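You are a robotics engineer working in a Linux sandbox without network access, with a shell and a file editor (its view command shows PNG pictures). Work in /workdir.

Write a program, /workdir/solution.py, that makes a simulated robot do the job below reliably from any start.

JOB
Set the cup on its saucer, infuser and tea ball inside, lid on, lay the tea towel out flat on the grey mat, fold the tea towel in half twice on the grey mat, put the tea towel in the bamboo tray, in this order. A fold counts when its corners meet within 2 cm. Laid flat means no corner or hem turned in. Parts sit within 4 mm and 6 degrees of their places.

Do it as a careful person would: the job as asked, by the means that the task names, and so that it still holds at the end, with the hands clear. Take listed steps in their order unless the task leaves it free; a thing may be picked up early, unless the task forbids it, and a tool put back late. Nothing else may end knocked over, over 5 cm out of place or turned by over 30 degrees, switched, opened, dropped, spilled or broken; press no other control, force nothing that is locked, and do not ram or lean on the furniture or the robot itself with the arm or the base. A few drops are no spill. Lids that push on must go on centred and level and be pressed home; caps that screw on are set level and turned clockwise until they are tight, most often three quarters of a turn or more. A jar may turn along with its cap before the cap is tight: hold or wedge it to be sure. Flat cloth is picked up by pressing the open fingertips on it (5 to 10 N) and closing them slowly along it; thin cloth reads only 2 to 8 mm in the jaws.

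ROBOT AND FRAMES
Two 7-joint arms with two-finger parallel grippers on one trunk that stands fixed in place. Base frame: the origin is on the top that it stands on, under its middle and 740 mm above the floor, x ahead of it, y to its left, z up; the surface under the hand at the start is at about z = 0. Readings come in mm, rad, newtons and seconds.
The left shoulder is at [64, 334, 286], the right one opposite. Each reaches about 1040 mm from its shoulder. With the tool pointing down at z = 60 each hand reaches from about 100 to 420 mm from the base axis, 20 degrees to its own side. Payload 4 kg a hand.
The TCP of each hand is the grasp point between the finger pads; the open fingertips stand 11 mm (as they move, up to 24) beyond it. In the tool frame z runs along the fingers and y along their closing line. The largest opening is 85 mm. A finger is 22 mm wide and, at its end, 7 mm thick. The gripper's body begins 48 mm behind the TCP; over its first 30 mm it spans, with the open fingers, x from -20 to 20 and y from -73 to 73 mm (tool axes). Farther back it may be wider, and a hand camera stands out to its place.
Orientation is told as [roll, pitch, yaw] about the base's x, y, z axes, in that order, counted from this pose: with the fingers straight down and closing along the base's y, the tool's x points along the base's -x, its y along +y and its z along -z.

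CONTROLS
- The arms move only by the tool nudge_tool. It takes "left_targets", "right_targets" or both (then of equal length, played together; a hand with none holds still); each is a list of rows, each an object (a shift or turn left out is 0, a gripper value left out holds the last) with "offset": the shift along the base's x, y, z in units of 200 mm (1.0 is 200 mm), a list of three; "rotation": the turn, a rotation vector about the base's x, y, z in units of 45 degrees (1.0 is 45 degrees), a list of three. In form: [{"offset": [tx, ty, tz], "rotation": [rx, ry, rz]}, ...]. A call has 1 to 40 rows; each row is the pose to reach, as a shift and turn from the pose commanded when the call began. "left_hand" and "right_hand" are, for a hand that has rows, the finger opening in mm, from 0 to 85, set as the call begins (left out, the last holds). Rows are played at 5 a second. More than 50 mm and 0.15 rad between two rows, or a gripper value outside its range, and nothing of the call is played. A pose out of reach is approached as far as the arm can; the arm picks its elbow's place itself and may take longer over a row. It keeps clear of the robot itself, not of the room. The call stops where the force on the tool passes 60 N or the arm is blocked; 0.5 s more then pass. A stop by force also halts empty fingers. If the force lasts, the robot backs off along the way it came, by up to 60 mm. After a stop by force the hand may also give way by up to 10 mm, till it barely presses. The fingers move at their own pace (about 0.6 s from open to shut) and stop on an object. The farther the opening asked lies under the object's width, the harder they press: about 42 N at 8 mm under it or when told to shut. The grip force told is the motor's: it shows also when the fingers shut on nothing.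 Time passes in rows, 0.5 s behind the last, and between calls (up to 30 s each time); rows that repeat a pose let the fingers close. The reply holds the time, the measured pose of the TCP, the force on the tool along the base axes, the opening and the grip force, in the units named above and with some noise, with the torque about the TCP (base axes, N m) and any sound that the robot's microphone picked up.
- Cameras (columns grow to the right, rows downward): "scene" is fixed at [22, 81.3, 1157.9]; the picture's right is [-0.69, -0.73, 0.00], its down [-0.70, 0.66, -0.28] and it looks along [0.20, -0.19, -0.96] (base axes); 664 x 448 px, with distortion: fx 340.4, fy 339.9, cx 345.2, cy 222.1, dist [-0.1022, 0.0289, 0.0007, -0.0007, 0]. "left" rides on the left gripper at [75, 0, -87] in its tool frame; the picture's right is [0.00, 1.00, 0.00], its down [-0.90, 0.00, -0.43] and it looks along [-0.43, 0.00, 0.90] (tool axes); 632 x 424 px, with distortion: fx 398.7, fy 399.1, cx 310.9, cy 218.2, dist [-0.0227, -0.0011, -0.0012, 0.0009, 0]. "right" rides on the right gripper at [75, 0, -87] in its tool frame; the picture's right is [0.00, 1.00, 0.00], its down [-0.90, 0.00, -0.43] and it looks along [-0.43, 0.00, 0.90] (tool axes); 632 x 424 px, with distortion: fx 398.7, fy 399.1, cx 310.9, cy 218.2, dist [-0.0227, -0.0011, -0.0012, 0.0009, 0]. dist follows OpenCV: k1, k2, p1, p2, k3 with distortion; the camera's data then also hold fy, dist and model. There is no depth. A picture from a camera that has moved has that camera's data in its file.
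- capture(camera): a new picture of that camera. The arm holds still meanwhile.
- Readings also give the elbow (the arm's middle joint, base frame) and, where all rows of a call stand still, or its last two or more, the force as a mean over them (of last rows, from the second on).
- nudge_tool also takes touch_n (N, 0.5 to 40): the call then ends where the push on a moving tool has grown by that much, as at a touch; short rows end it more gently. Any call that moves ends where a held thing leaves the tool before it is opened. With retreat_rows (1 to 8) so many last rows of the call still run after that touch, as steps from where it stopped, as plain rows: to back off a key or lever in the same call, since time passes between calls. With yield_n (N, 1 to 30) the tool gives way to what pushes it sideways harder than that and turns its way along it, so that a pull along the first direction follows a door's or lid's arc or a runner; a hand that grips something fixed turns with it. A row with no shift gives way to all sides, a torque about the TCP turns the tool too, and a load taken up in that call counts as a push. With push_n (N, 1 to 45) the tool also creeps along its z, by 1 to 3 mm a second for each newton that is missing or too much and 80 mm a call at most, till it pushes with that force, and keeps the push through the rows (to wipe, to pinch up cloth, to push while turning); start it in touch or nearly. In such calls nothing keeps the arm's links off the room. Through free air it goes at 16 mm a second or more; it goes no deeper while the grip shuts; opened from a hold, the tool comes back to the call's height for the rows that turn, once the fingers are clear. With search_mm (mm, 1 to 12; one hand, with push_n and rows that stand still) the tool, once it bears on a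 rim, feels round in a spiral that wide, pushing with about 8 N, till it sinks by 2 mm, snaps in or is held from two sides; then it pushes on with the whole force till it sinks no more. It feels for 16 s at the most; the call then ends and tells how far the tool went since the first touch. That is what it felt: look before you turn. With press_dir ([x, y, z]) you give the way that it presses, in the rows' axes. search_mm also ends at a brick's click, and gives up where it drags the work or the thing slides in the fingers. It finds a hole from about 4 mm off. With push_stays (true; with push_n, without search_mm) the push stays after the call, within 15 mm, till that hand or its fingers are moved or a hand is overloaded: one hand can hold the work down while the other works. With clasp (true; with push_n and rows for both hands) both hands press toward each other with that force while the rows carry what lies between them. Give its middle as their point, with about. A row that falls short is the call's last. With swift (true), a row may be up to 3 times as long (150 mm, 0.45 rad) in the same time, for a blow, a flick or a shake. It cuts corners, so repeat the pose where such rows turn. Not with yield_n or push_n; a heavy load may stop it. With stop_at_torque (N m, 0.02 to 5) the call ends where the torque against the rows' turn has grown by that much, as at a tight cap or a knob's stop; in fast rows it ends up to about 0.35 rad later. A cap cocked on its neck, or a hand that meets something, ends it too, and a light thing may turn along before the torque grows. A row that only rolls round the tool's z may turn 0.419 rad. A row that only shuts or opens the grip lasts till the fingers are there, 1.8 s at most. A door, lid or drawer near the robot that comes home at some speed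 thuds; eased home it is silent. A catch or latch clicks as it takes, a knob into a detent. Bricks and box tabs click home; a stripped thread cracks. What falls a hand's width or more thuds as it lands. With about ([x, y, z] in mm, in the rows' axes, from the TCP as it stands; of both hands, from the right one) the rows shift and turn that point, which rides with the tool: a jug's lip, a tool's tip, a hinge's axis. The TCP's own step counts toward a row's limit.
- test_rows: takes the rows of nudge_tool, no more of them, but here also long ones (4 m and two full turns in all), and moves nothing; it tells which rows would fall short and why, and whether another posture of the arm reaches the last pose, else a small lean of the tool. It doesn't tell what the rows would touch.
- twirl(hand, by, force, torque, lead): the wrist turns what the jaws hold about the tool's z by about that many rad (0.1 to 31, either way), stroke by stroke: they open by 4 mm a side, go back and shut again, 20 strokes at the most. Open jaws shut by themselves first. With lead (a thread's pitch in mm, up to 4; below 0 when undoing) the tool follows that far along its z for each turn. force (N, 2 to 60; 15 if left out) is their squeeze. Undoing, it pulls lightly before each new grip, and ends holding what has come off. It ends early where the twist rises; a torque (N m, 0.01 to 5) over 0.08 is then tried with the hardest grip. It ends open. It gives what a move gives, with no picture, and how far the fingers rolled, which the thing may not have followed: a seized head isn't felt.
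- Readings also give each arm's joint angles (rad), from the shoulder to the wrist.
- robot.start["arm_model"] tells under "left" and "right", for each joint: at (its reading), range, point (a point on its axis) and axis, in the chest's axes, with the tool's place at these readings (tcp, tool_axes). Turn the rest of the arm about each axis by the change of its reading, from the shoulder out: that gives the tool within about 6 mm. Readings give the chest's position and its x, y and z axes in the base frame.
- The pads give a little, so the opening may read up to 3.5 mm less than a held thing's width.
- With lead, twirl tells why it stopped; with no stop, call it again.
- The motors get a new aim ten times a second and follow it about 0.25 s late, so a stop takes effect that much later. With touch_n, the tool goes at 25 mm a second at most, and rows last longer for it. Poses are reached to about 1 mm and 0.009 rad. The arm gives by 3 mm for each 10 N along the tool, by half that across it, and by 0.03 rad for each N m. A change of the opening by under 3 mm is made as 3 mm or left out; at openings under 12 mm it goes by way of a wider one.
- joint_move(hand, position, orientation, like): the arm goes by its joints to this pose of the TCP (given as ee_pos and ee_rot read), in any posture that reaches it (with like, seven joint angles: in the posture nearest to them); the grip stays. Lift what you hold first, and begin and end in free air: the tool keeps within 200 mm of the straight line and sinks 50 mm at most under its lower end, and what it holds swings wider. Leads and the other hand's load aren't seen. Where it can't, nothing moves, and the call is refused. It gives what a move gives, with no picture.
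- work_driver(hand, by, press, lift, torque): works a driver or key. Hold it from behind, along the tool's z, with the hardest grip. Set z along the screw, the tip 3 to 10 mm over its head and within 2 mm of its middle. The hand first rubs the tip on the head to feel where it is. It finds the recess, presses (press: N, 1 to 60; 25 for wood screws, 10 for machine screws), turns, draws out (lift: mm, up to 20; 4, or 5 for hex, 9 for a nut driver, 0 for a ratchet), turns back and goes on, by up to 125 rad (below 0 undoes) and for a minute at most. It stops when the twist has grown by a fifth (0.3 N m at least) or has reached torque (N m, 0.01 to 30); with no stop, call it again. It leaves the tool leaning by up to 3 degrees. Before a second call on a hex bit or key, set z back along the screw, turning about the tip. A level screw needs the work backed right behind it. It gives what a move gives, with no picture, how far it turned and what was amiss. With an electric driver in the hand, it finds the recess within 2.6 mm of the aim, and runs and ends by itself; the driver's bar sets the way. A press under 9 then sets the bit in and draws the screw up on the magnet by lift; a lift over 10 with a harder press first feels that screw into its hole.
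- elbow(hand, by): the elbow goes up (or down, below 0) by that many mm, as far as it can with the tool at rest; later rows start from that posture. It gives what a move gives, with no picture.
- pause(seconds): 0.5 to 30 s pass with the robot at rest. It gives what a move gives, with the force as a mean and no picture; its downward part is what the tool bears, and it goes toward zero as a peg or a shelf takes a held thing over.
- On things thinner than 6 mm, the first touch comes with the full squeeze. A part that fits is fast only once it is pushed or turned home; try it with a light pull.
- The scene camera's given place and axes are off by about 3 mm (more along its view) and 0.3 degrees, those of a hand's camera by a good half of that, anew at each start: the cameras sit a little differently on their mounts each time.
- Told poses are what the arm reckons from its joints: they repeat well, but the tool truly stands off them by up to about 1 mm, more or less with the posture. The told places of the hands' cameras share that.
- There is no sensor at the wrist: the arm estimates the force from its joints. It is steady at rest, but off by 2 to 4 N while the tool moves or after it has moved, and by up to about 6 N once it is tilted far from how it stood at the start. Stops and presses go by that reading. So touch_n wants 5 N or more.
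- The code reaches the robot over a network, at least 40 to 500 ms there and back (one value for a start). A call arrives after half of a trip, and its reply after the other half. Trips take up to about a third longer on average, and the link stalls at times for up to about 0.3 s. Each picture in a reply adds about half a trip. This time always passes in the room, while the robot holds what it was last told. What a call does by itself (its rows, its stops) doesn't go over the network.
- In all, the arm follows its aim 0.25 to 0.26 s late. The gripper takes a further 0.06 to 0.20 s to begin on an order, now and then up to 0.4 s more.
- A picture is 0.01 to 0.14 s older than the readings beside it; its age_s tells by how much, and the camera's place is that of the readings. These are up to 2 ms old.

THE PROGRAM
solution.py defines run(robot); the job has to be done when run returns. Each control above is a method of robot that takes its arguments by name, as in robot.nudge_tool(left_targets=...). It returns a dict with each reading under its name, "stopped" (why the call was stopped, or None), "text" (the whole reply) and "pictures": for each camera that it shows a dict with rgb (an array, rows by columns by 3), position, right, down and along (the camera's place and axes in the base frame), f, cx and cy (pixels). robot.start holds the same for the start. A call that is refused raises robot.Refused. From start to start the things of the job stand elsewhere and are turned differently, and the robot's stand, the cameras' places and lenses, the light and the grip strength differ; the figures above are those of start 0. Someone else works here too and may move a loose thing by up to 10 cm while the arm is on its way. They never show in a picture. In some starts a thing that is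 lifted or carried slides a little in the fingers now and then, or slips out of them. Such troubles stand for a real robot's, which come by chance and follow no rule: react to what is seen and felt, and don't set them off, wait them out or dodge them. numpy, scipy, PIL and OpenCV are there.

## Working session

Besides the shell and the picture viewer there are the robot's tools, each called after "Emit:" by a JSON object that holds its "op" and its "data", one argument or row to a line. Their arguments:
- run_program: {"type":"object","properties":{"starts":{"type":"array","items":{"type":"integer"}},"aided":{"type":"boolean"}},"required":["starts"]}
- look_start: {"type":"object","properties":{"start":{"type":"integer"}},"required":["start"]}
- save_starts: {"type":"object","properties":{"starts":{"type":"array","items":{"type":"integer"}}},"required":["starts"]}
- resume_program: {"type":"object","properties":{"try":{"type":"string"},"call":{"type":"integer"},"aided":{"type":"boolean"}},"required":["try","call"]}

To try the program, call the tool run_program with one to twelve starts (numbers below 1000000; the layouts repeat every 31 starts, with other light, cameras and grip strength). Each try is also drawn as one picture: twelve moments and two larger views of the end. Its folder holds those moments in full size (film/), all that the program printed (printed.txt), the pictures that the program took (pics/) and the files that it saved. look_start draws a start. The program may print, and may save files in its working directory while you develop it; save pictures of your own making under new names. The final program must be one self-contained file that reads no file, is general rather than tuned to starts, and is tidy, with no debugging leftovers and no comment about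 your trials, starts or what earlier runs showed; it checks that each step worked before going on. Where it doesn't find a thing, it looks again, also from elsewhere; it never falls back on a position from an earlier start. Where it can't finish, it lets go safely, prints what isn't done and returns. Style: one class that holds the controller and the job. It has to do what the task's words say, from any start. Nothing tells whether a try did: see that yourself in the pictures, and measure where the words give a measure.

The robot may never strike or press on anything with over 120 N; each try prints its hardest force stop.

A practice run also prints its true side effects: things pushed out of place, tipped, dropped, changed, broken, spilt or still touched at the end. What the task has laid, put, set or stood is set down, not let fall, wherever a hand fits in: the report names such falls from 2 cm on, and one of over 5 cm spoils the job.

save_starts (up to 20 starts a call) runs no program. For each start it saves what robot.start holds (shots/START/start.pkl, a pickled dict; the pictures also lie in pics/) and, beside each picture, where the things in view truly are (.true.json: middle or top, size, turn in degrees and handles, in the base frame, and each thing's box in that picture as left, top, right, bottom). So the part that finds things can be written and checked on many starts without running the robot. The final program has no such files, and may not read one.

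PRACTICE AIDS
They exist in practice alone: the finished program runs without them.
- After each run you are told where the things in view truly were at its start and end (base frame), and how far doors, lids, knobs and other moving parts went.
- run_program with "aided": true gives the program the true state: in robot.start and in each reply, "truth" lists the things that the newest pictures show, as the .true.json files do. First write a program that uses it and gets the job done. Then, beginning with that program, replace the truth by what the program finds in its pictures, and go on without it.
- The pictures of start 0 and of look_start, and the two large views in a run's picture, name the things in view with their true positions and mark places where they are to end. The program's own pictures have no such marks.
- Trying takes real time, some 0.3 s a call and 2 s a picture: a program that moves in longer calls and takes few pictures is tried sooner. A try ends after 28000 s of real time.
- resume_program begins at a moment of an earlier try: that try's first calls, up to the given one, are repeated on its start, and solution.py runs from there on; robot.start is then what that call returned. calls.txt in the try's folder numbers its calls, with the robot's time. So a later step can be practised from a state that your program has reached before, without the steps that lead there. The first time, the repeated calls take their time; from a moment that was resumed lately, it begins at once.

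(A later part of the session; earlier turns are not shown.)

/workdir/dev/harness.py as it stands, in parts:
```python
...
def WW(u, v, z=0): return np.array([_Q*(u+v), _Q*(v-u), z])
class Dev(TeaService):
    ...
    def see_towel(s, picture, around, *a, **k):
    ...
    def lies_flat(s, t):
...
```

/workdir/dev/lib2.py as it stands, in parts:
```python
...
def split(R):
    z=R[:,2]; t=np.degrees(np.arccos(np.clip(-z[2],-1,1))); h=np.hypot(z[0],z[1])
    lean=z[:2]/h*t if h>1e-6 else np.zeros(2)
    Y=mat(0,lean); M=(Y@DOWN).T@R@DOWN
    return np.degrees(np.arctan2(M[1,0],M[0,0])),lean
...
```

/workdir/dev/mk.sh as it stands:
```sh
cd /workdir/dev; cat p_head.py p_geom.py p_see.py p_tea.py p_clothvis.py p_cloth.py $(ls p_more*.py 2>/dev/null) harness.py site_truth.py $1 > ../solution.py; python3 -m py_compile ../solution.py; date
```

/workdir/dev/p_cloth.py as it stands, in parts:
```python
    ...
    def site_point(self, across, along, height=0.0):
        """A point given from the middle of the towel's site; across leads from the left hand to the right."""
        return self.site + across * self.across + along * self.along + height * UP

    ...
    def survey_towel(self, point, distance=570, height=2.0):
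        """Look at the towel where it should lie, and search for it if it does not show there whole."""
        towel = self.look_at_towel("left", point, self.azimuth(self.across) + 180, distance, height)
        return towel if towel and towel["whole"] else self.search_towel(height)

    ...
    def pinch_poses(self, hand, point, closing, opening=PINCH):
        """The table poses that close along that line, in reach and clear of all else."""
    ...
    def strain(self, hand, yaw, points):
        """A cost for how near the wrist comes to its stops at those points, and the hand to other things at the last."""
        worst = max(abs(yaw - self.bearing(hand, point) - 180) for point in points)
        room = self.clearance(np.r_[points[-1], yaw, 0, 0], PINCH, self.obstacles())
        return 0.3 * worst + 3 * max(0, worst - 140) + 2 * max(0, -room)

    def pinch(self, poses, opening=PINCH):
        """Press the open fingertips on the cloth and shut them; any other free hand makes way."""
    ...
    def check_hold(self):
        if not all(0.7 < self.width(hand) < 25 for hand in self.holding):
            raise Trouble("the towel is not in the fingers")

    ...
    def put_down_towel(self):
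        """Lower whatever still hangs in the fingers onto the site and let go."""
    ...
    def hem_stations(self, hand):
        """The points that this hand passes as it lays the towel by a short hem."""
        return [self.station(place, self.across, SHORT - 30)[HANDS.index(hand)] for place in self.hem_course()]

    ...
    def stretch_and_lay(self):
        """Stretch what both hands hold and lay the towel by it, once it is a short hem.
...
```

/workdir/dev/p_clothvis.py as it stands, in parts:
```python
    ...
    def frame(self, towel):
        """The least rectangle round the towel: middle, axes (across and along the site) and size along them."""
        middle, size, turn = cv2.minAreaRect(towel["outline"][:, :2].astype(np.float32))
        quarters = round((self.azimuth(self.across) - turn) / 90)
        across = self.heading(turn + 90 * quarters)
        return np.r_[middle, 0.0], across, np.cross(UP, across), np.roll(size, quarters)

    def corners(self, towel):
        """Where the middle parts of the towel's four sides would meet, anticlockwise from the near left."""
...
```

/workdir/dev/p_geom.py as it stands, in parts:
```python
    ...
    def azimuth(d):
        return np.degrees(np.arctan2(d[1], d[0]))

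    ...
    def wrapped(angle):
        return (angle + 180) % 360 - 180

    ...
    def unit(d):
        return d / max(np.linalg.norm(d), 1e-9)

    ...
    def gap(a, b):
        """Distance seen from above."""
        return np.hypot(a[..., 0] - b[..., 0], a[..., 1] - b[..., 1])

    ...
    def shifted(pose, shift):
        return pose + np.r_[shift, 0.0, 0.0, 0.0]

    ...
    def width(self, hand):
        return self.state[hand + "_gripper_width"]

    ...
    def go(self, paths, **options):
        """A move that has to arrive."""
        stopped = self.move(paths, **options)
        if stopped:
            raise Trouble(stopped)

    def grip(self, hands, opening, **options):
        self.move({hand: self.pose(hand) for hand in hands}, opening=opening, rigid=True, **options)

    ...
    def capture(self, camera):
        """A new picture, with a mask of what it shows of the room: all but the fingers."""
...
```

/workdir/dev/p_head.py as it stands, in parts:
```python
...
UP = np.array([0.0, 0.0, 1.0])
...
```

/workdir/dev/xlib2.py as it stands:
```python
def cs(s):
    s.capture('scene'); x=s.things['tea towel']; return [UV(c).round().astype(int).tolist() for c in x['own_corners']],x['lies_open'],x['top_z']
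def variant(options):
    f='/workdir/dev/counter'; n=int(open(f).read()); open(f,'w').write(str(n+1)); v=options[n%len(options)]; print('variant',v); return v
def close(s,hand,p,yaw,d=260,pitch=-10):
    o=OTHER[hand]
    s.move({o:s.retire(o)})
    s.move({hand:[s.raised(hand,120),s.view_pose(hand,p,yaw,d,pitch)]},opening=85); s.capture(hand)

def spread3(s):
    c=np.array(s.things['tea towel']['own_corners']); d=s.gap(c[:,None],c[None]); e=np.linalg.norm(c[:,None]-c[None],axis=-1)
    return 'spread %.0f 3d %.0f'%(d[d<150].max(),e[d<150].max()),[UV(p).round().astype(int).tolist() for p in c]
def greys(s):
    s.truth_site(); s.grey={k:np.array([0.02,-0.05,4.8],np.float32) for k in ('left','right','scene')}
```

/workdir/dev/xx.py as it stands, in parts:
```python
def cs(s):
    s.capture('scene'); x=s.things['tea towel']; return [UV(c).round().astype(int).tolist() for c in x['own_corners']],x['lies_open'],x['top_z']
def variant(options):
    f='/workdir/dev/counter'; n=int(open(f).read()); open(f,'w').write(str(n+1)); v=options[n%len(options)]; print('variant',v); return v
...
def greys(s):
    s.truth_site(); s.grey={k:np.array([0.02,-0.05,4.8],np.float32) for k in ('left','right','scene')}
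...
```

```bash
cd /workdir/dev; cat brief.py | head -30; ls ../runs | grep ^083; for k in 35 40 47 22 55 60; do echo "=== $k"; grep -E "^>> (drag|stretch|lay_|fold|search|second)|^<< pull|FLAT|trouble|seen|DONE" ../runs/083_start$k/log.txt | cut -c1-190 | grep -v "^>> stretch" | head -70; done | cut -c1-170 | awk '{printf "%s\n", $0}' | head -230
```

```text
import sys,glob,re
for d in sorted(glob.glob(f'/workdir/runs/{sys.argv[1]}*'),key=lambda d:int(d.split('start')[-1])):
    out=[]
    go=False
    for l in open(d+'/log.txt'):
        l=l.rstrip(); go|=l.startswith('site')
        m=re.match(r'#(\d+) cap (left|right) \[\[.*\]\] ([\d.]+)',l)
        if m:
            if go: out.append(f'#{m[1]}:{float(m[3])*100:.0f}')
        elif l.startswith('>> '):
            w=l.split(); k={'drag_by_corner':'DRAG','lay_by_diagonal':'diag','smooth_out':'smooth','fold_once':'FOLD1','fold_again':'FOLD2','turn_to_tray':'TURN','draw_into_tray':'TRAY','search_towel':'search'}.get(w[1])
            if w[1]=='lay_by_hem': k=('S' if float(w[2])<300 else 'L')+w[2][:3]
            if w[1]=='variant': k='('+w[2]+')'
            if w[1]=='lay_for_next_corner': k=('D' if float(w[2])>360 else 'L')+w[2][:3]
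            if k: out.append(k)
        elif l.startswith('!!'): out.append(l.replace('trouble ','')[:60])
        elif 'FELL SHORT' in l: out.append('SHORT!')
        elif 'leant' in l or 'passed' in l or 'blocked' in l: out.append('HIT!'+l.split()[0])
        elif 'FLAT? True' in l: out.append('OK')
        elif '   TRUE' in l: out.append('spread='+l.split()[3])
        elif l.startswith(('real','DONE','Traceback')): out.append(l[:12])
    print(d.split('start')[-1]+':',' '.join(out))
083_start20
083_start22
083_start25
083_start31
083_start33
083_start35
083_start40
083_start44
083_start47
083_start55
083_start60
083_start61
=== 35
>> search_towel
   seen 1 whole True area 0.038 []
   seen 2 whole False area 0.192 []
   seen 3 whole True area 0.191 []
>> drag_by_corner
>> second_corner left
   seen 4 whole True area 0.377 [([432, 215], 0.63), ([371, 41], 0.82), ([682, -107], 0.43)]
<< pull_taut 331.989498821778
>> lay_for_next_corner 331.989498821778
>> second_corner right
   seen 5 whole False area 0.528 [([342, 149], 0.95)]
!! trouble no second corner is in reach
   seen 6 whole True area 0.584 [([593, -28], 0.59), ([339, 148], 0.92)]
<< pull_taut 284.9031330271054
>> lay_by_hem 284.9031330271054
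   seen 7 whole True area 0.910 [([587, 31], 0.37), ([256, 250], 0.36), ([227, -45], 0.52)]
   FLAT? False 0.92 [342. 296. 334. 295.] [ 23. -25.] az -46 gaps [ 1. 36.  7. 13.] 3/9 85/3 3/6 20/1
<< pull_taut 258.1117548600907
>> lay_by_hem 258.1117548600907
   seen 8 whole True area 0.975 [([529, -40], 0.55), ([510, 316], 0.88), ([212, 308], 0.91)]
   FLAT? False 0.99 [294. 358. 301. 355.] [-15.   6.] az -42 gaps [15.  2.  4.  3.] 33/1 1/9 3/1 5/11
<< pull_taut 279.15914582780823
>> lay_by_hem 279.15914582780823
   seen 9 whole True area 0.971 [([535, -52], 0.57), ([544, 304], 0.48), ([236, -41], 0.43)]
   FLAT? False 0.98 [297. 357. 296. 355.] [8. 1.] az -47 gaps [ 2.  2.  4. 18.] 7/15 8/15 4/2 36/15
<< pull_taut 291.38106261464793
>> lay_by_hem 291.38106261464793
   seen 10 whole True area 0.962 [([230, -35], 0.5), ([526, -54], 0.61)]
   FLAT? False 0.97 [295. 351. 297. 353.] [5. 6.] az -49 gaps [ 0.  2.  6. 18.] 2/11 2/10 5/2 35/17
<< pull_taut 271.32931258286266
>> lay_by_hem 271.32931258286266
   seen 11 whole True area 0.958 [([539, -43], 0.87), ([545, 313], 0.85), ([243, -37], 0.42)]
   FLAT? False 0.98 [295. 354. 298. 345.] [9. 8.] az -46 gaps [ 3.  0.  3. 18.] -3/6 2/9 2/3 35/17
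<< pull_taut 271.7608997424267
>> lay_by_hem 271.7608997424267
   seen 12 whole True area 0.960 [([538, -40], 0.86), ([241, -28], 0.87)]
   FLAT? False 0.96 [300. 356. 286. 354.] [14. 18.] az -47 gaps [ 3.  4.  1. 17.] 0/8 6/11 11/35 33/18
<< pull_taut 269.17444337904857
>> lay_by_hem 269.17444337904857
   seen 13 whole True area 0.950 [([545, 306], 0.8), ([244, -44], 0.44), ([537, -45], 0.79)]
   FLAT? False 0.96 [295. 350. 296. 345.] [10.  6.] az -46 gaps [ 2.  1.  4. 19.] -3/9 2/11 5/3 35/18
<< pull_taut 273.12908002271496
>> lay_by_hem 273.12908002271496
   seen 14 whole True area 0.941 [([538, -43], 0.78), ([539, 310], 0.91), ([246, -47], 0.4)]
   FLAT? False 0.95 [292. 351. 300. 337.] [6. 5.] az -44 gaps [ 3.  2.  3. 19.] -7/12 2/10 3/6 35/19
<< pull_taut 271.991444458643
>> lay_by_hem 271.991444458643
   seen 15 whole True area 0.948 [([523, 330], 0.84), ([530, -29], 0.93)]
   FLAT? False 0.96 [286. 364. 301. 338.] [-9. 21.] az -44 gaps [ 2.  2.  3. 19.] -1/17 4/9 3/6 35/19
<< pull_taut 270.28878046331965
>> lay_by_hem 270.28878046331965
   seen 16 whole True area 0.946 [([509, 329], 0.85), ([530, -28], 0.89)]
   FLAT? False 0.96 [291. 365. 299. 334.] [-14.  13.] az -41 gaps [ 4.  5.  3. 19.] 0/17 7/11 3/6 36/19
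<< pull_taut 265.88503169421153
>> lay_by_hem 265.88503169421153
   seen 17 whole True area 0.881 [([485, 323], 0.89), ([534, -30], 0.9)]
   FLAT? False 0.9 [297. 367. 270. 311.] [-19.   3.] az -39 gaps [ 4.  4. 11. 15.] -2/14 5/8 9/6 34/19
>> drag_by_corner
>> second_corner left
   seen 18 whole True area 0.522 [([646, -122], 0.61)]
<< pull_taut 432.2481289902706
>> lay_for_next_corner 432.2481289902706
>> second_corner right
   seen 19 whole False area 0.509 [([414, 226], 0.94)]
<< pull_taut 265.950243311332
>> lay_by_hem 265.950243311332
   seen 20 whole True area 0.879 [([469, 309], 0.38), ([190, 253], 0.49)]
DONE 574.0
=== 40
>> search_towel
   seen 1 whole True area 0.104 [([724, 26], 0.64), ([687, 1], 0.58), ([818, -118], 0.36)]
   seen 2 whole True area 0.209 [([717, 36], 0.61)]
>> drag_by_corner
>> second_corner left
   seen 3 whole True area 0.357 [([288, 145], 0.9), ([291, 57], 0.59)]
<< pull_taut 447.10318326120995
>> lay_for_next_corner 447.10318326120995
>> second_corner right
   seen 4 whole False area 0.429 [([506, 181], 0.95)]
<< pull_taut 245.71877471411807
>> lay_by_hem 245.71877471411807
   seen 5 whole False area 0.704 [([532, 269], 0.89), ([506, -38], 0.36)]
>> search_towel 2.0
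   seen 6 whole True area 0.706 [([529, 268], 0.38)]
   seen 7 whole True area 0.724 [([531, 275], 0.8)]
<< pull_taut 249.88334814162567
>> lay_by_hem 249.88334814162567
   seen 8 whole True area 0.770 [([532, 262], 0.48)]
<< pull_taut 242.66854144129576
>> lay_by_hem 242.66854144129576
   seen 9 whole True area 0.893 [([521, 282], 0.9), ([226, 305], 0.9), ([233, -47], 0.63)]
   FLAT? False 0.94 [250. 348. 308. 352.] [ 6. -7.] az -48 gaps [ 3. 15.  4. 15.] 19/1 30/14 -1/1 8/1
<< pull_taut 279.41899352093577
>> lay_by_hem 279.41899352093577
   seen 10 whole True area 0.865 [([498, 293], 0.75), ([207, 293], 0.8)]
   FLAT? False 0.92 [289. 318. 294. 322.] [-6.  3.] az -46 gaps [3. 0. 4. 2.] 16/5 19/3 -1/1 -2/7
>> drag_by_corner
>> second_corner left
   seen 11 whole True area 0.316 []
<< pull_taut 453.34818410909605
>> lay_for_next_corner 453.34818410909605
>> second_corner right
   seen 12 whole False area 0.413 [([405, 195], 0.41)]
<< pull_taut 259.8379370447255
>> lay_by_hem 259.8379370447255
   seen 13 whole False area 0.908 [([476, 308], 0.44), ([497, -40], 0.64)]
>> search_towel 2.0
   seen 14 whole True area 0.855 [([495, -47], 0.51), ([478, 307], 0.54), ([210, -58], 0.53)]
   seen 15 whole False area 0.930 [([207, -53], 0.56), ([495, -38], 0.7)]
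   seen 16 whole False area 0.930 [([478, 316], 0.51), ([210, -52], 0.56), ([498, -37], 0.72)]
   seen 17 whole True area 0.928 [([474, 312], 0.44), ([207, -55], 0.54), ([495, -40], 0.66)]
   FLAT? False 0.95 [289. 347. 289. 352.] [-16.  -6.] az -42 gaps [ 8.  1.  0. 23.] 12/1 -5/1 -3/9 43/8
<< pull_taut 269.1575390939675
>> lay_by_hem 269.1575390939675
   seen 18 whole True area 0.916 [([515, 308], 0.75), ([501, -42], 0.49)]
   FLAT? False 0.97 [282. 350. 293. 342.] [7. 9.] az -47 gaps [ 4.  1.  1. 21.] 16/1 -1/1 -2/7 36/11
<< pull_taut 268.4897135163644
>> lay_by_hem 268.4897135163644
   seen 19 whole True area 0.903 [([498, -39], 0.35), ([485, 310], 0.69)]
   FLAT? False 0.95 [283. 347. 290. 339.] [-9.  2.] az -43 gaps [ 3.  1.  3. 20.] 13/1 0/1 -2/8 33/13
<< pull_taut 274.70497935908094
>> lay_by_hem 274.70497935908094
   seen 20 whole True area 0.906 [([503, -40], 0.38), ([494, 309], 0.7)]
   FLAT? False 0.95 [284. 345. 293. 338.] [-3.  4.] az -43 gaps [ 0.  1.  2. 20.] 11/1 -2/1 -1/7 33/13
<< pull_taut 277.15308413160164
>> lay_by_hem 277.15308413160164
   seen 21 whole True area 0.899 [([506, -41], 0.36), ([500, 305], 0.59)]
DONE 532.7
=== 47
>> search_towel
   seen 1 whole True area 0.217 [([947, -15], 0.37), ([829, -176], 0.6)]
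   seen 2 whole True area 0.240 [([832, -171], 0.69)]
>> drag_by_corner
>> second_corner left
   seen 3 whole True area 0.566 [([631, -127], 0.58), ([568, 137], 0.37), ([411, 232], 0.91)]
<< pull_taut 437.22908290374403
>> lay_for_next_corner 437.22908290374403
>> second_corner right
   seen 4 whole False area 0.468 [([408, 218], 0.95)]
<< pull_taut 257.3822581787214
>> lay_by_hem 257.3822581787214
   seen 5 whole False area 0.955 [([495, 316], 0.75), ([203, 289], 0.94), ([239, -56], 0.37), ([520, -37], 0.54)]
>> search_towel 2.0
   seen 6 whole True area 0.626 [([481, 313], 0.53)]
   seen 7 whole True area 0.950 [([513, -35], 0.67), ([487, 317], 0.66), ([197, 290], 0.96), ([234, -55], 0.37)]
   FLAT? False 0.97 [290. 354. 293. 351.] [-19.  -2.] az -41 gaps [11.  1.  5.  0.] 15/13 0/15 6/11 2/4
<< pull_taut 272.6103958452477
>> lay_by_hem 272.6103958452477
   seen 8 whole True area 0.962 [([532, -37], 0.51), ([525, 315], 0.91)]
   FLAT? False 0.97 [294. 354. 298. 350.] [3. 5.] az -44 gaps [ 3.  2.  1. 14.] -3/13 8/14 1/1 12/2
<< pull_taut 272.1762518420202
>> lay_by_hem 272.1762518420202
   seen 9 whole True area 0.933 [([535, 293], 0.92), ([224, -37], 0.53), ([516, -42], 0.54)]
   FLAT? False 0.95 [296. 331. 299. 347.] [-0. -1.] az -48 gaps [ 6.  1.  0. 14.] 2/1 0/1 2/1 11/2
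<< pull_taut 279.9410789843464
>> lay_by_hem 279.9410789843464
   seen 10 whole True area 0.910 [([531, 284], 0.9), ([506, -52], 0.56)]
   FLAT? False 0.93 [293. 332. 298. 333.] [-5. -4.] az -49 gaps [ 1.  2.  3. 15.] -3/1 0/1 3/1 13/1
<< pull_taut 273.5902755824619
>> lay_by_hem 273.5902755824619
   seen 11 whole True area 0.895 [([529, 286], 0.92)]
   FLAT? False 0.9 [292. 336. 299. 317.] [  3. -13.] az -45 gaps [ 1.  4.  2. 15.] -13/1 4/1 3/1 12/2
>> drag_by_corner
>> second_corner left
   seen 12 whole True area 0.413 [([282, 139], 0.44)]
<< pull_taut 452.5160188455154
>> lay_for_next_corner 452.5160188455154
>> second_corner right
   seen 13 whole False area 0.451 [([411, 190], 0.4), ([259, 4], 0.45)]
<< pull_taut 247.18702439665086
>> lay_by_hem 247.18702439665086
   seen 14 whole False area 0.656 [([516, -36], 0.41), ([438, 306], 0.92)]
>> search_towel 2.0
   seen 15 whole True area 0.269 [([480, 121], 0.59), ([425, 305], 0.81)]
   seen 16 whole False area 0.648 [([431, 308], 0.94), ([510, -36], 0.55)]
   seen 17 whole True area 0.660 [([433, 309], 0.94)]
!! trouble the towel is not in the fingers
   seen 18 whole False area 0.652 [([453, 282], 0.92), ([279, 244], 0.47)]
>> search_towel 2.0
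   seen 19 whole True area 0.524 [([441, 280], 0.78)]
   seen 20 whole True area 0.661 [([447, 285], 0.91), ([273, 245], 0.46)]
>> drag_by_corner
>> second_corner left
   seen 21 whole True area 0.405 []
<< pull_taut 445.59654361702246
>> lay_for_next_corner 445.59654361702246
>> second_corner right
   seen 22 whole False area 0.429 [([492, 181], 0.39), ([431, 199], 0.5)]
<< pull_taut 254.9955406872993
>> lay_by_hem 254.9955406872993
   seen 23 whole True area 0.668 [([501, 293], 0.93)]
DONE 598.1
=== 22
>> search_towel
   seen 1 whole True area 0.066 []
   seen 2 whole True area 0.242 [([673, -154], 0.4), ([780, -182], 0.79)]
>> drag_by_corner
>> second_corner left
   seen 3 whole True area 0.441 [([414, -58], 0.93)]
<< pull_taut 236.94634798548657
>> lay_by_hem 236.94634798548657
   seen 4 whole True area 0.842 [([503, 326], 0.66), ([252, 317], 0.9), ([254, -32], 0.51)]
<< pull_taut 233.2171335155848
>> lay_by_hem 233.2171335155848
   seen 5 whole True area 0.821 [([254, 308], 0.91), ([259, -49], 0.54)]
>> drag_by_corner
>> second_corner left
   seen 6 whole True area 0.424 []
<< pull_taut 452.0652901642581
>> lay_for_next_corner 452.0652901642581
>> second_corner right
   seen 7 whole False area 0.425 [([510, 175], 0.9), ([422, 185], 0.64)]
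<< pull_taut 312.8828873308614
>> lay_for_next_corner 312.8828873308614
>> second_corner right
   seen 8 whole False area 0.299 [([303, -55], 0.63)]
!! trouble no second corner is in reach
   seen 9 whole False area 0.363 []
>> search_towel 2.0
   seen 10 whole True area 0.355 [([525, -192], 0.42)]
   seen 11 whole False area 0.361 [([519, -189], 0.45)]
   seen 12 whole True area 0.360 [([521, -188], 0.49)]
>> drag_by_corner
>> second_corner left
   seen 13 whole True area 0.278 [([439, 35], 0.38), ([648, -120], 0.43)]
<< pull_taut 429.94339011271546
>> lay_for_next_corner 429.94339011271546
>> second_corner right
   seen 14 whole False area 0.435 [([505, 185], 0.83), ([420, 190], 0.82)]
```

```bash
cd /workdir/dev; cat > vv.py <<'E'
import sys,glob,cv2,numpy as np
# vv.py run start:k,k,k start:k ... cols scale
run=sys.argv[1]; cols=int(sys.argv[-2]); sc=float(sys.argv[-1]); ims=[]
for a in sys.argv[2:-2]:
    st,ks=a.split(':')
    for k in ks.split(','):
        f=glob.glob(f'/workdir/runs/{run}_start{st}/v{int(k):02d}_*.png')
        if not f: continue
        im=cv2.imread(f[0]); h=im.shape[0]
        M=cv2.getRotationMatrix2D((h/2,h/2),45,1); im=cv2.warpAffine(im,M,(h,h))
        im=im[45:-45,60:-60]
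        im=cv2.resize(im,None,fx=sc,fy=sc,interpolation=cv2.INTER_AREA); cv2.putText(im,f'{st}:{k}',(3,16),0,.55,(0,255,255),2); ims.append(im)
while len(ims)%cols: ims.append(ims[0]*0)
cv2.imwrite('o.png',np.vstack([np.hstack(ims[i:i+cols]) for i in range(0,len(ims),cols)]))
E
python3 vv.py 083 35:7,8,9,10,11 40:7,8,9,10,17 47:7,8,9,10,11 22:4,5 40:18,19 47:17 5 0.85
```

```text
(no output)
```

View /workdir/dev/o.png

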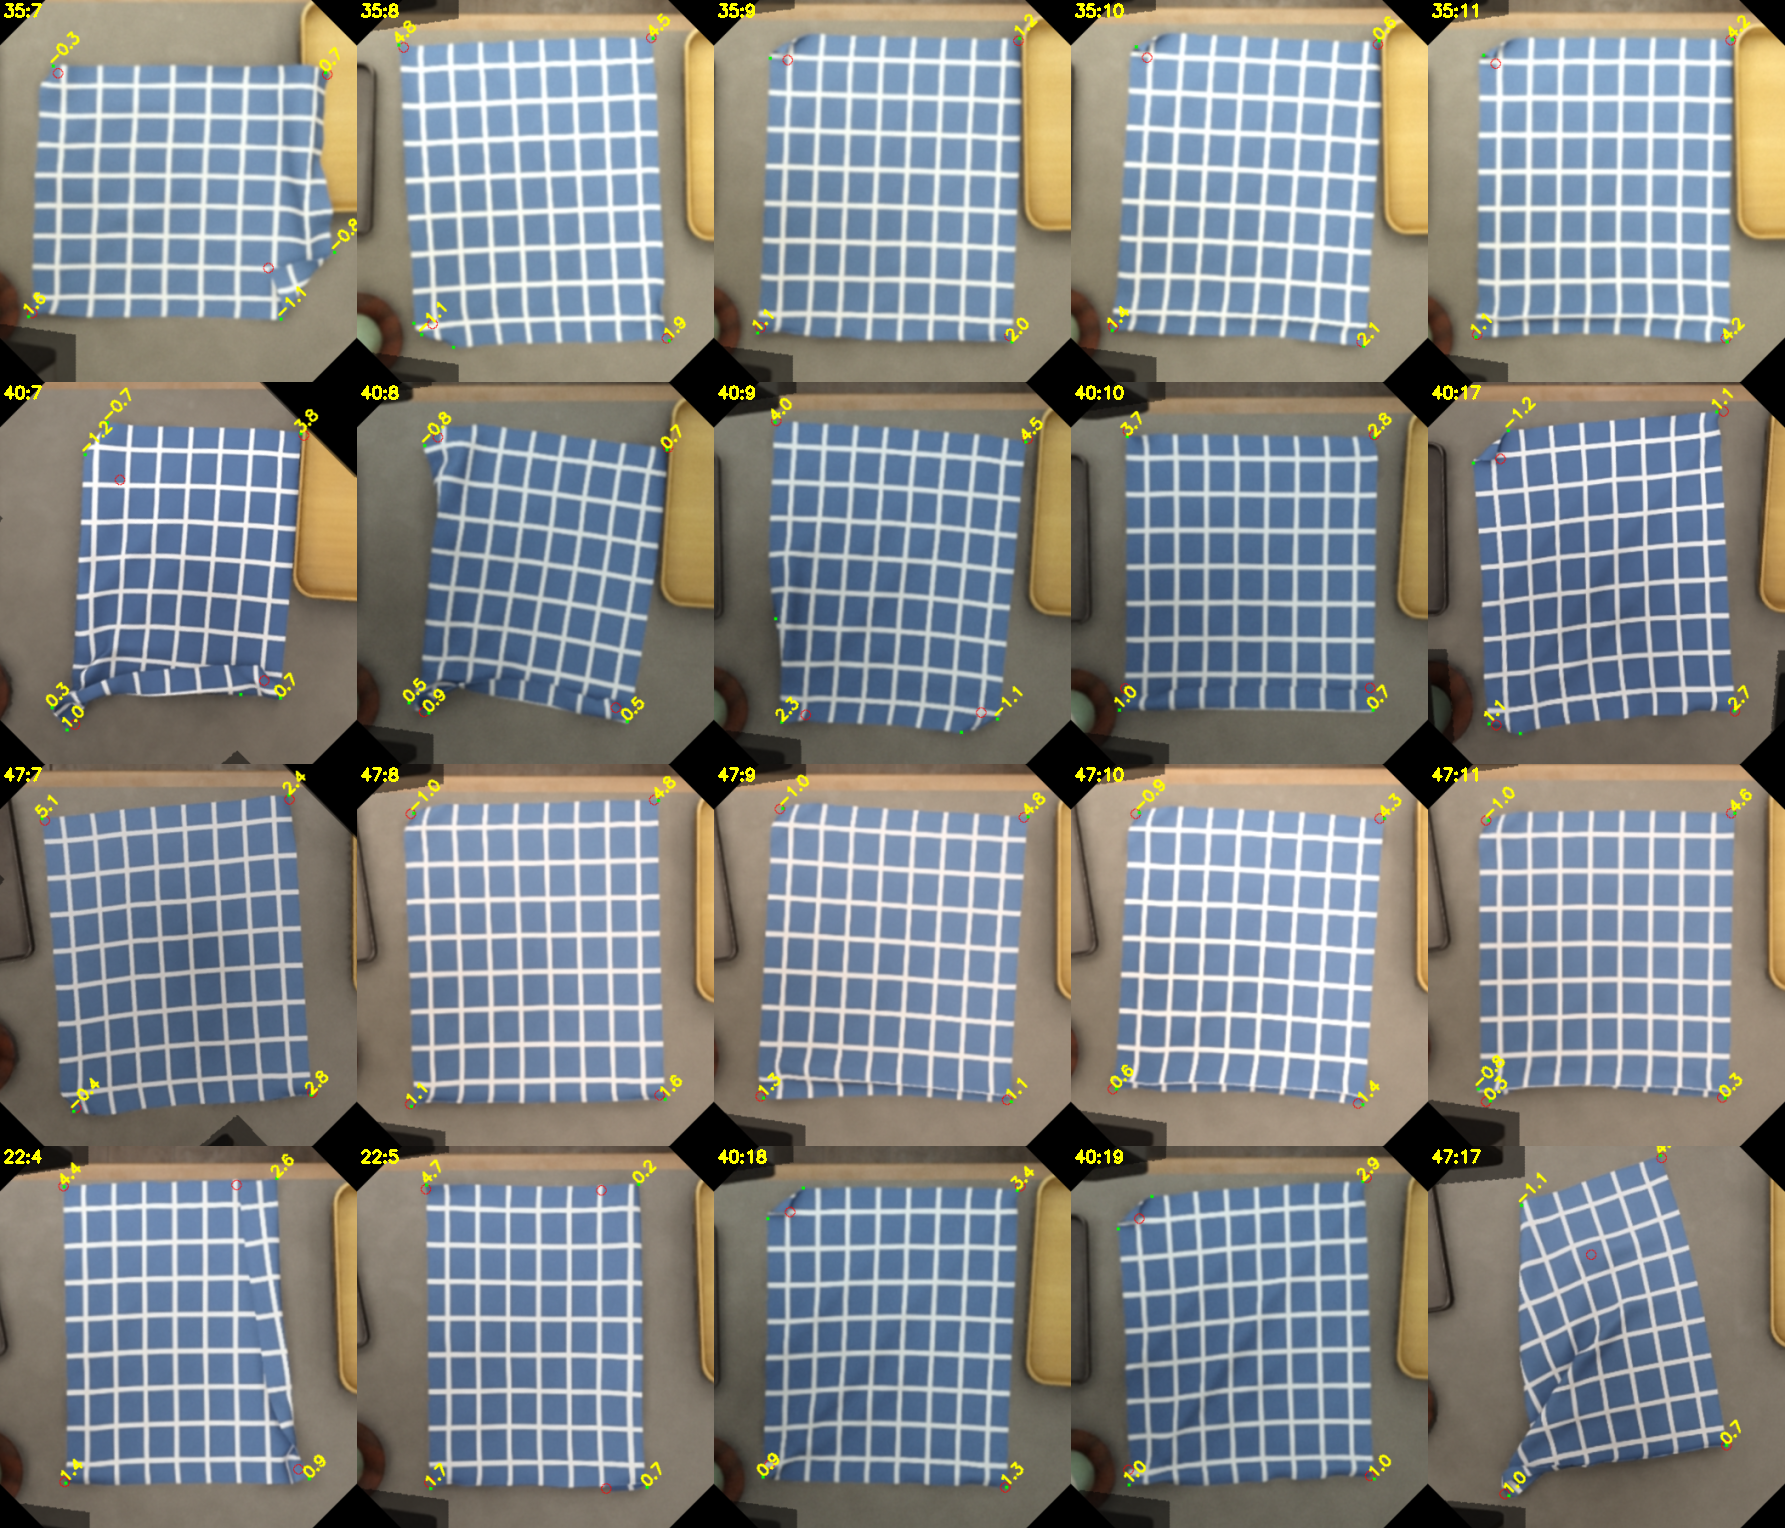

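```bash
cd /workdir/dev; python3 brief.py 083; python3 vv.py 083 55:3,4,5,6,7,8,9,10,11,12,13,14,15,16,17,18,19,20,21,22,23 60:3,4,5,6,7,8,9,10,11,12,13,14,15,16,17,18,19,20,21,22,23 7 0.62
```

```text
20: search #68:19 DRAG #76:34 D415 #88:46 L318 #100:84 S244 #113:87 search #117:87 S272 #131:98 OK FOLD1 #144:51 spread=37 FOLD2 #160:26 spread=25 TURN #162:26 #168:27 spread=27 TRAY #178:27 spread=50 DONE 343.7 real 1053
22: search #68:27 DRAG #76:46 S236 #88:87 S233 #102:84 DRAG #112:47 D452 #124:51 L312 #136:39 !! no second corner is in reach #141:40 search #145:40 #147:40 DRAG #155:31 D429 #167:50 L301 #179:39 !! no second corner is in reach #184:41 DRAG #193:45 D444 #205:52 S296 #217:38 DRAG #226:29 S291 #238:87 S238 #252:87 DONE 555.4 real 1948
25: search #68:27 DRAG #76:48 D409 #88:45 S257 #100:98 search #104:98 #106:98 #108:98 OK FOLD1 #121:50 spread=17 FOLD2 #137:26 spread=27 TURN #139:26 #145:26 spread=25 TRAY #155:26 spread=31 DONE 326.8 real 892
31: !! stopped in row 4 (left hand): the held thing left the too search #81:25 DRAG #90:37 D435 #102:52 S241 #115:87 S265 #129:98 OK FOLD1 #142:52 spread=26 FOLD2 #157:26 spread=33 TURN #159:26 #165:27 spread=32 TRAY #175:28 spread=55 DONE 336.8 real 981
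33: search #68:17 DRAG #76:38 D439 #88:59 S257 #100:85 search #104:85 S278 #118:98 OK FOLD1 #131:51 spread=9 FOLD2 #147:27 spread=36 TURN #149:27 #155:27 spread=36 TRAY #165:26 spread=21 DONE 331.3 real 916
35: search #68:21 #70:21 DRAG #78:40 L331 #90:59 !! no second corner is in reach #95:60 S284 #109:92 S258 #123:99 S279 #138:98 S291 #152:97 S271 #166:98 S271 #180:96 S269 #194:96 S273 #208:95 S271 #222:96 S270 #237:96 S265 #251:90 DRAG #261:53 D432 #273:58 S265 #285:89 DONE 574.0 real 1855
40: search #68:21 DRAG #76:40 D447 #88:52 S245 #100:75 search #104:75 S249 #119:81 S242 #133:94 S279 #147:92 DRAG #157:36 D453 #169:48 S259 #181:95 search #185:95 #187:95 #189:95 S269 #203:97 S268 #217:95 S274 #231:95 S277 #245:95 DONE 532.7 real 1658
44: search #72:20 DRAG #80:49 D441 #92:55 S259 #104:96 search #108:96 #110:96 #112:96 OK FOLD1 #125:51 spread=33 FOLD2 !! the towel is not in the fingers search #145:22 DRAG #154:27 S218 #166:38 DRAG #175:42 D449 #187:51 S251 #199:89 S264 #213:98 search #217:98 #219:98 #221:98 S273 #235:97 OK FOLD1 #248:50 spread=17 FOLD2 #263:27 spread=19 TURN #265:27 #271:27 spread=20 TRAY #281:26 spread=38 DONE 567.5 real 2011
47: search #70:26 DRAG #78:58 D437 #91:53 S257 #103:97 search #107:97 S272 #121:97 S272 #135:95 S279 #150:93 S273 #165:90 DRAG #175:44 D452 #187:52 S247 #199:68 search #203:68 #205:68 !! the towel is not in the fingers #220:68 search #224:68 DRAG #233:44 D445 #245:51 S254 #257:70 DONE 598.1 real 1876
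55: search #68:19 DRAG #76:44 L323 #88:35 !! no second corner is in reach #93:36 search #97:36 DRAG #105:39 D433 #117:50 L328 #129:37 !! no second corner is in reach #134:38 search #138:38 #140:38 DRAG !! stopped in row 3 (right hand): the held thing left the to #150:38 search #154:38 #156:38 DRAG #164:41 D450 #176:48 S234 #188:88 search #192:88 !! the towel is not in the fingers #203:89 search #207:89 DRAG #215:53 D457 #227:46 L314 #239:78 S197 #251:75 search #255:75 DONE 545.7 real 1866
60: search #68:26 DRAG #77:52 D462 #89:51 S208 #101:41 search #105:41 DRAG #114:39 D420 #126:48 !! no second corner is in reach #131:49 search #135:49 DRAG #143:42 D404 #155:48 !! no second corner is in reach #160:48 search #164:48 DRAG #172:55 D404 #184:48 S224 #196:95 S243 #210:97 S251 #224:93 search #228:93 DRAG #237:43 D420 #249:47 L301 #261:34 !! no second corner is in reach #266:36 search #270:36 DONE 600.5 real 2023
61: search #68:28 DRAG #76:42 D428 #89:51 S268 #101:88 S263 #115:94 S274 #129:95 S269 #143:99 S267 #157:97 S283 #171:98 S255 #185:96 S273 #200:97 OK FOLD1 #213:51 spread=14 FOLD2 #228:26 spread=25 TURN #230:26 #236:26 spread=23 TRAY #246:26 spread=34 DONE 527.9 real 1736
```

View /workdir/dev/o.png

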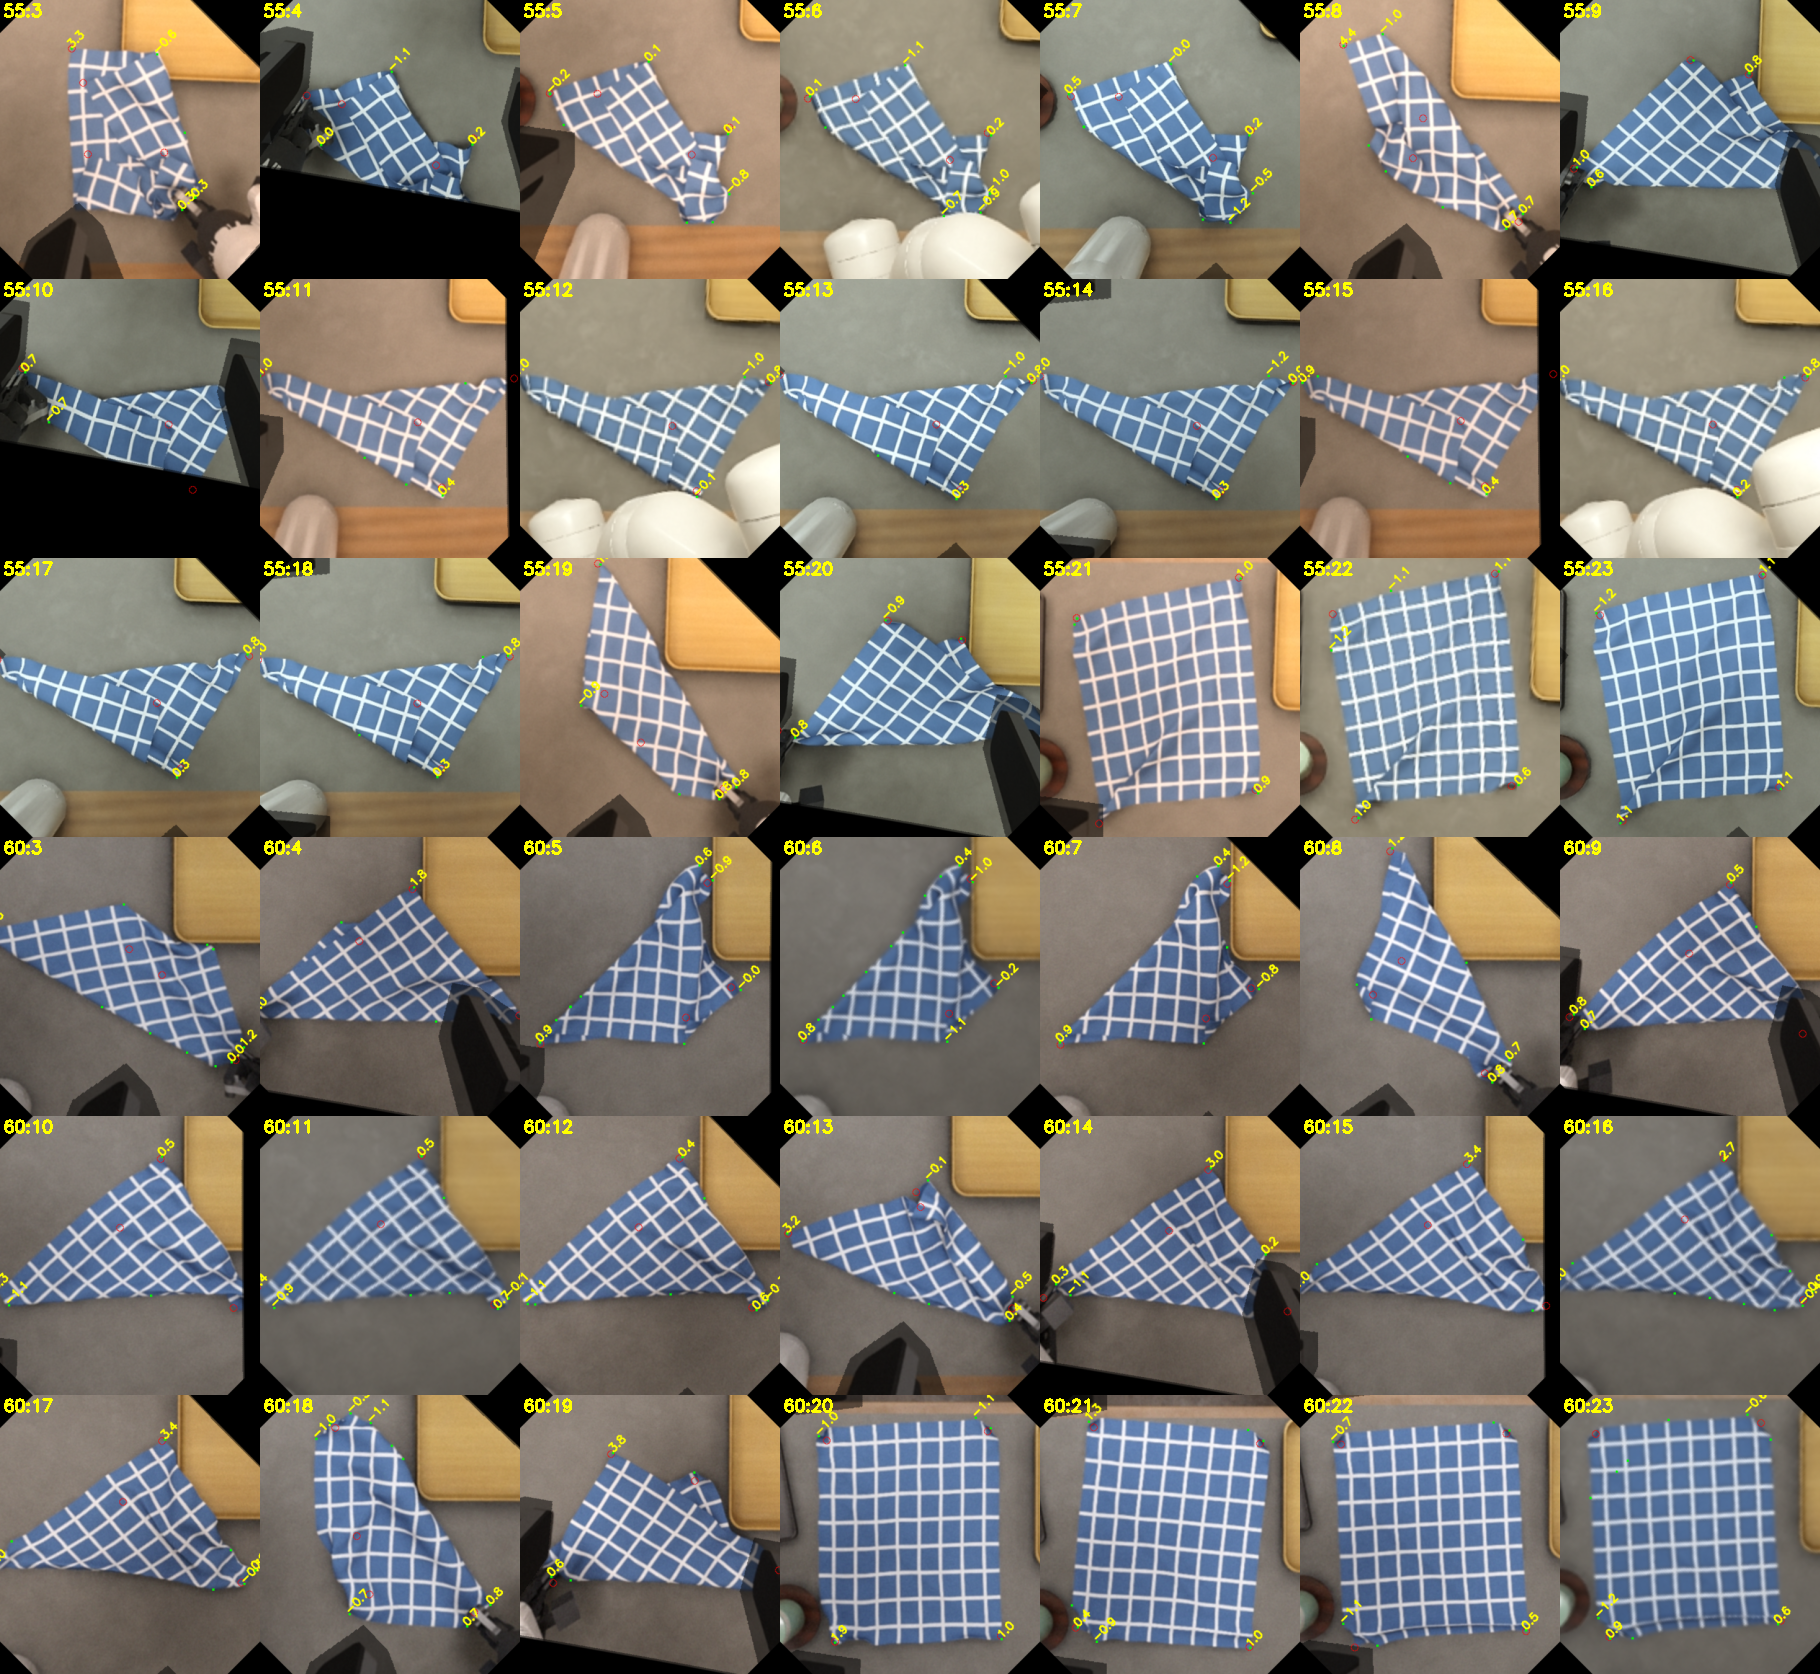

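```bash
cd /workdir/dev; grep -H "FLAT?" ../runs/08[0-3]_start*/log.txt | sed 's/..\/runs\///; s/\/log.txt://' | cut -c1-150 | awk '$4>=0.95' | grep -v "083_start\(35\|40\|47\)"
```

```text
083_start20   FLAT? True 0.98 [291. 349. 297. 350.] [17.  9.] az -50 gaps [2. 5. 4. 7.] -3/1 -1/9 1/1 6/1
083_start25   FLAT? True 0.98 [287. 350. 291. 349.] [-16. -20.] az -39 gaps [2. 5. 2. 3.] 0/17 6/16 0/9 0/1
083_start31   FLAT? True 0.98 [292. 350. 297. 355.] [-2. -2.] az -45 gaps [3. 3. 7. 3.] 6/18 7/20 7/1 2/1
083_start33   FLAT? True 0.98 [296. 356. 295. 353.] [-12.   4.] az -42 gaps [6. 6. 1. 3.] 12/25 7/16 3/1 6/1
083_start44   FLAT? True 0.96 [283. 351. 291. 341.] [-12. -18.] az -40 gaps [3. 4. 6. 1.] -1/24 6/16 4/1 1/3
083_start44   FLAT? False 0.98 [290. 353. 293. 347.] [ 1. 13.] az -49 gaps [1. 1. 1. 2.] -1/1 0/10 0/1 1/9
083_start44   FLAT? True 0.97 [290. 351. 298. 349.] [14.  5.] az -48 gaps [2. 2. 2. 3.] -6/7 5/16 7/7 6/12
083_start60   FLAT? False 0.95 [288. 357. 292. 347.] [-25.   3.] az -44 gaps [21.  2. 20. 11.] 16/1 4/15 26/19 23/21
083_start60   FLAT? False 0.97 [291. 350. 296. 356.] [-4.  6.] az -50 gaps [21.  0. 18.  9.] 18/1 0/8 26/19 17/19
083_start61   FLAT? False 0.95 [289. 348. 293. 330.] [10.  5.] az -45 gaps [3. 8. 6. 4.] -6/15 2/5 6/1 2/1
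083_start61   FLAT? False 0.99 [293. 352. 295. 353.] [-6.  4.] az -43 gaps [11.  4.  6.  3.] 12/17 5/17 8/13 2/1
083_start61   FLAT? False 0.97 [299. 357. 282. 349.] [18.  0.] az -49 gaps [ 1. 10.  4.  3.] 4/18 7/6 10/29 2/1
083_start61   FLAT? False 0.98 [299. 352. 283. 354.] [12. 10.] az -51 gaps [ 3. 10.  8.  2.] 4/12 5/5 13/30 1/1
083_start61   FLAT? False 0.96 [274. 347. 305. 354.] [-4.  3.] az -43 gaps [10.  3. 11.  4.] 13/17 3/1 7/1 3/1
083_start61   FLAT? True 0.97 [292. 346. 297. 352.] [7. 2.] az -47 gaps [7. 2. 2. 2.] 10/16 0/16 4/11 0/1
```

```bash
cd /workdir/dev; cat > xb.py <<'E'
def experiment(s):
    greys(s); s.site=WW(378,130); v=variant([dict(z=3,W=64,inn=0),dict(z=4.5,W=64,inn=-6)])
    t=s.see_towel(s.capture('left'),s.site_point(0,5)); s.lies_flat(t); print(cs(s))
    c=s.corners(t); mid,across,along,_=s.frame(t)
    crease=t['outline'][np.argmin(s.gap(c[3],t['outline']))]; inward=s.unit(across-along)
    d=s.gap(crease,c[3]); crease=c[3]+d*inward
    turn=s.wrapped(s.azimuth(s.across)-s.azimuth(across))
    lp=min(s.pinch_poses('left',crease+v['inn']*inward,inward,v['W']),key=lambda p:s.strain('left',p[3]+turn,s.hem_stations('left'))+3*abs(p[4]))
    rp=min(s.pinch_poses('right',c[2]-14*across-16*along,along),key=lambda p:s.strain('right',p[3]+turn,s.hem_stations('right'))+3*abs(p[4]))
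    print('depth',d,lp,rp)
    s.pinch({'right':rp})
    s.go({'left':[s.shifted(lp,150*UP),s.shifted(lp,40*UP)]},opening=v['W']); s.capture('left')
    s.go({'left':s.shifted(lp,v['z']*UP)},step=15,rigid=True); s.capture('left')
    s.grip(['left'],0,hold=1); s.holding.add('left'); print('w',s.width('left'),s.width('right'),cs(s)); s.capture('left')
    s.check_hold()
    s.stretch_and_lay(); s.put_down_towel()
    t=s.survey_towel(s.site_point(0,5)); print(s.lies_flat(t),cs(s))
E
cat xlib2.py xb.py > xx.py; bash mk.sh xx.py; echo 0 > counter; grep -m1 ^site ../runs/083_start35/log.txt
```

```text
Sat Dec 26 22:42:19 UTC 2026
site [385.  128.8   0. ] az -45.0 mat [373.   54.8   0. ] tray [666.4 203.3   0. ] 46.0
```

Emit:
{"op": "resume_program", "data": {
  "try": "083_start35",
  "call": 152,
  "aided": true
}}

```text
start 35: the program ran to its end; ended at 287 s after 2 calls; force stops 0; side effects: none; picture: runs/095_start35/film.png
truly, at the start (base frame, mm): wooden saucer middle [97.0, -142.0, 8.0], turned 165.0 degrees; tall tea cup middle [191.0, 7.0, 39.0], turned 44.0 degrees; tea infuser middle [127.0, 74.0, 29.0], turned 44.0 degrees; tea ball middle [196.0, 139.0, 16.0], turned 44.0 degrees; tea cup lid middle [260.0, 73.0, 19.0], turned 44.0 degrees; tea towel middle [512.0, -586.0, 18.0], its own corners [[546.0, -692.0, 4.0], [526.0, -596.0, 1.0], [499.0, -438.0, 1.0], [518.0, -613.0, 33.0]], 21% lying open; grey mat top [301.0, -223.0, 0.0], turned 135.0 degrees; towel basket top [612.0, -324.0, 4.0], turned 136.0 degrees; bamboo tray middle [612.0, -324.0, 14.0], turned 136.0 degrees; black tray middle [192.0, 71.0, 7.0], turned 134.0 degrees
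truly, at the end (base frame, mm): wooden saucer middle [97.0, -142.0, 8.0], turned 165.0 degrees; tall tea cup middle [98.0, -143.0, 40.0], turned 44.0 degrees; tea infuser middle [96.0, -143.0, 61.0], turned 44.0 degrees; tea cup lid middle [95.0, -142.0, 94.0], turned 44.0 degrees; tea towel middle [370.0, -183.0, 2.0], its own corners [[597.0, -171.0, 2.0], [394.0, 10.0, 17.0], [142.0, -186.0, 11.0], [336.0, -405.0, 10.0]], 97% lying open; grey mat top [301.0, -223.0, 0.0], turned 135.0 degrees; towel basket top [612.0, -324.0, 4.0], turned 136.0 degrees; bamboo tray middle [612.0, -324.0, 14.0], turned 136.0 degrees
variant {'z': 3, 'W': 64, 'inn': 0}
([[543, 301, 2], [272, 286, 17], [232, -31, 11], [524, -49, 10]], 0.97, 17.0)
EXC , line 1312, in run
    try: experiment(s)
         ~~~~~~~~~~^^^
  File "solution.py", line 1338, in experiment
    rp=min(s.pinch_poses('right',c[2]-14*across-16*along,along),key=lambda p:s.strain('right',p[3]+turn,s.hem_stations('right'))+3*abs(p[4]))
ValueError: min() iterable argument is empty
```

```bash
cd /workdir/dev; sed -i 's/c\[2\]-14\*across/c[2]-24*across/; s/WW(378,130)/WW(385,129)/' xb.py; cat xlib2.py xb.py > xx.py; bash mk.sh xx.py; echo 0 > counter
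```

```text
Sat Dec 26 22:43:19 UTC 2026
```

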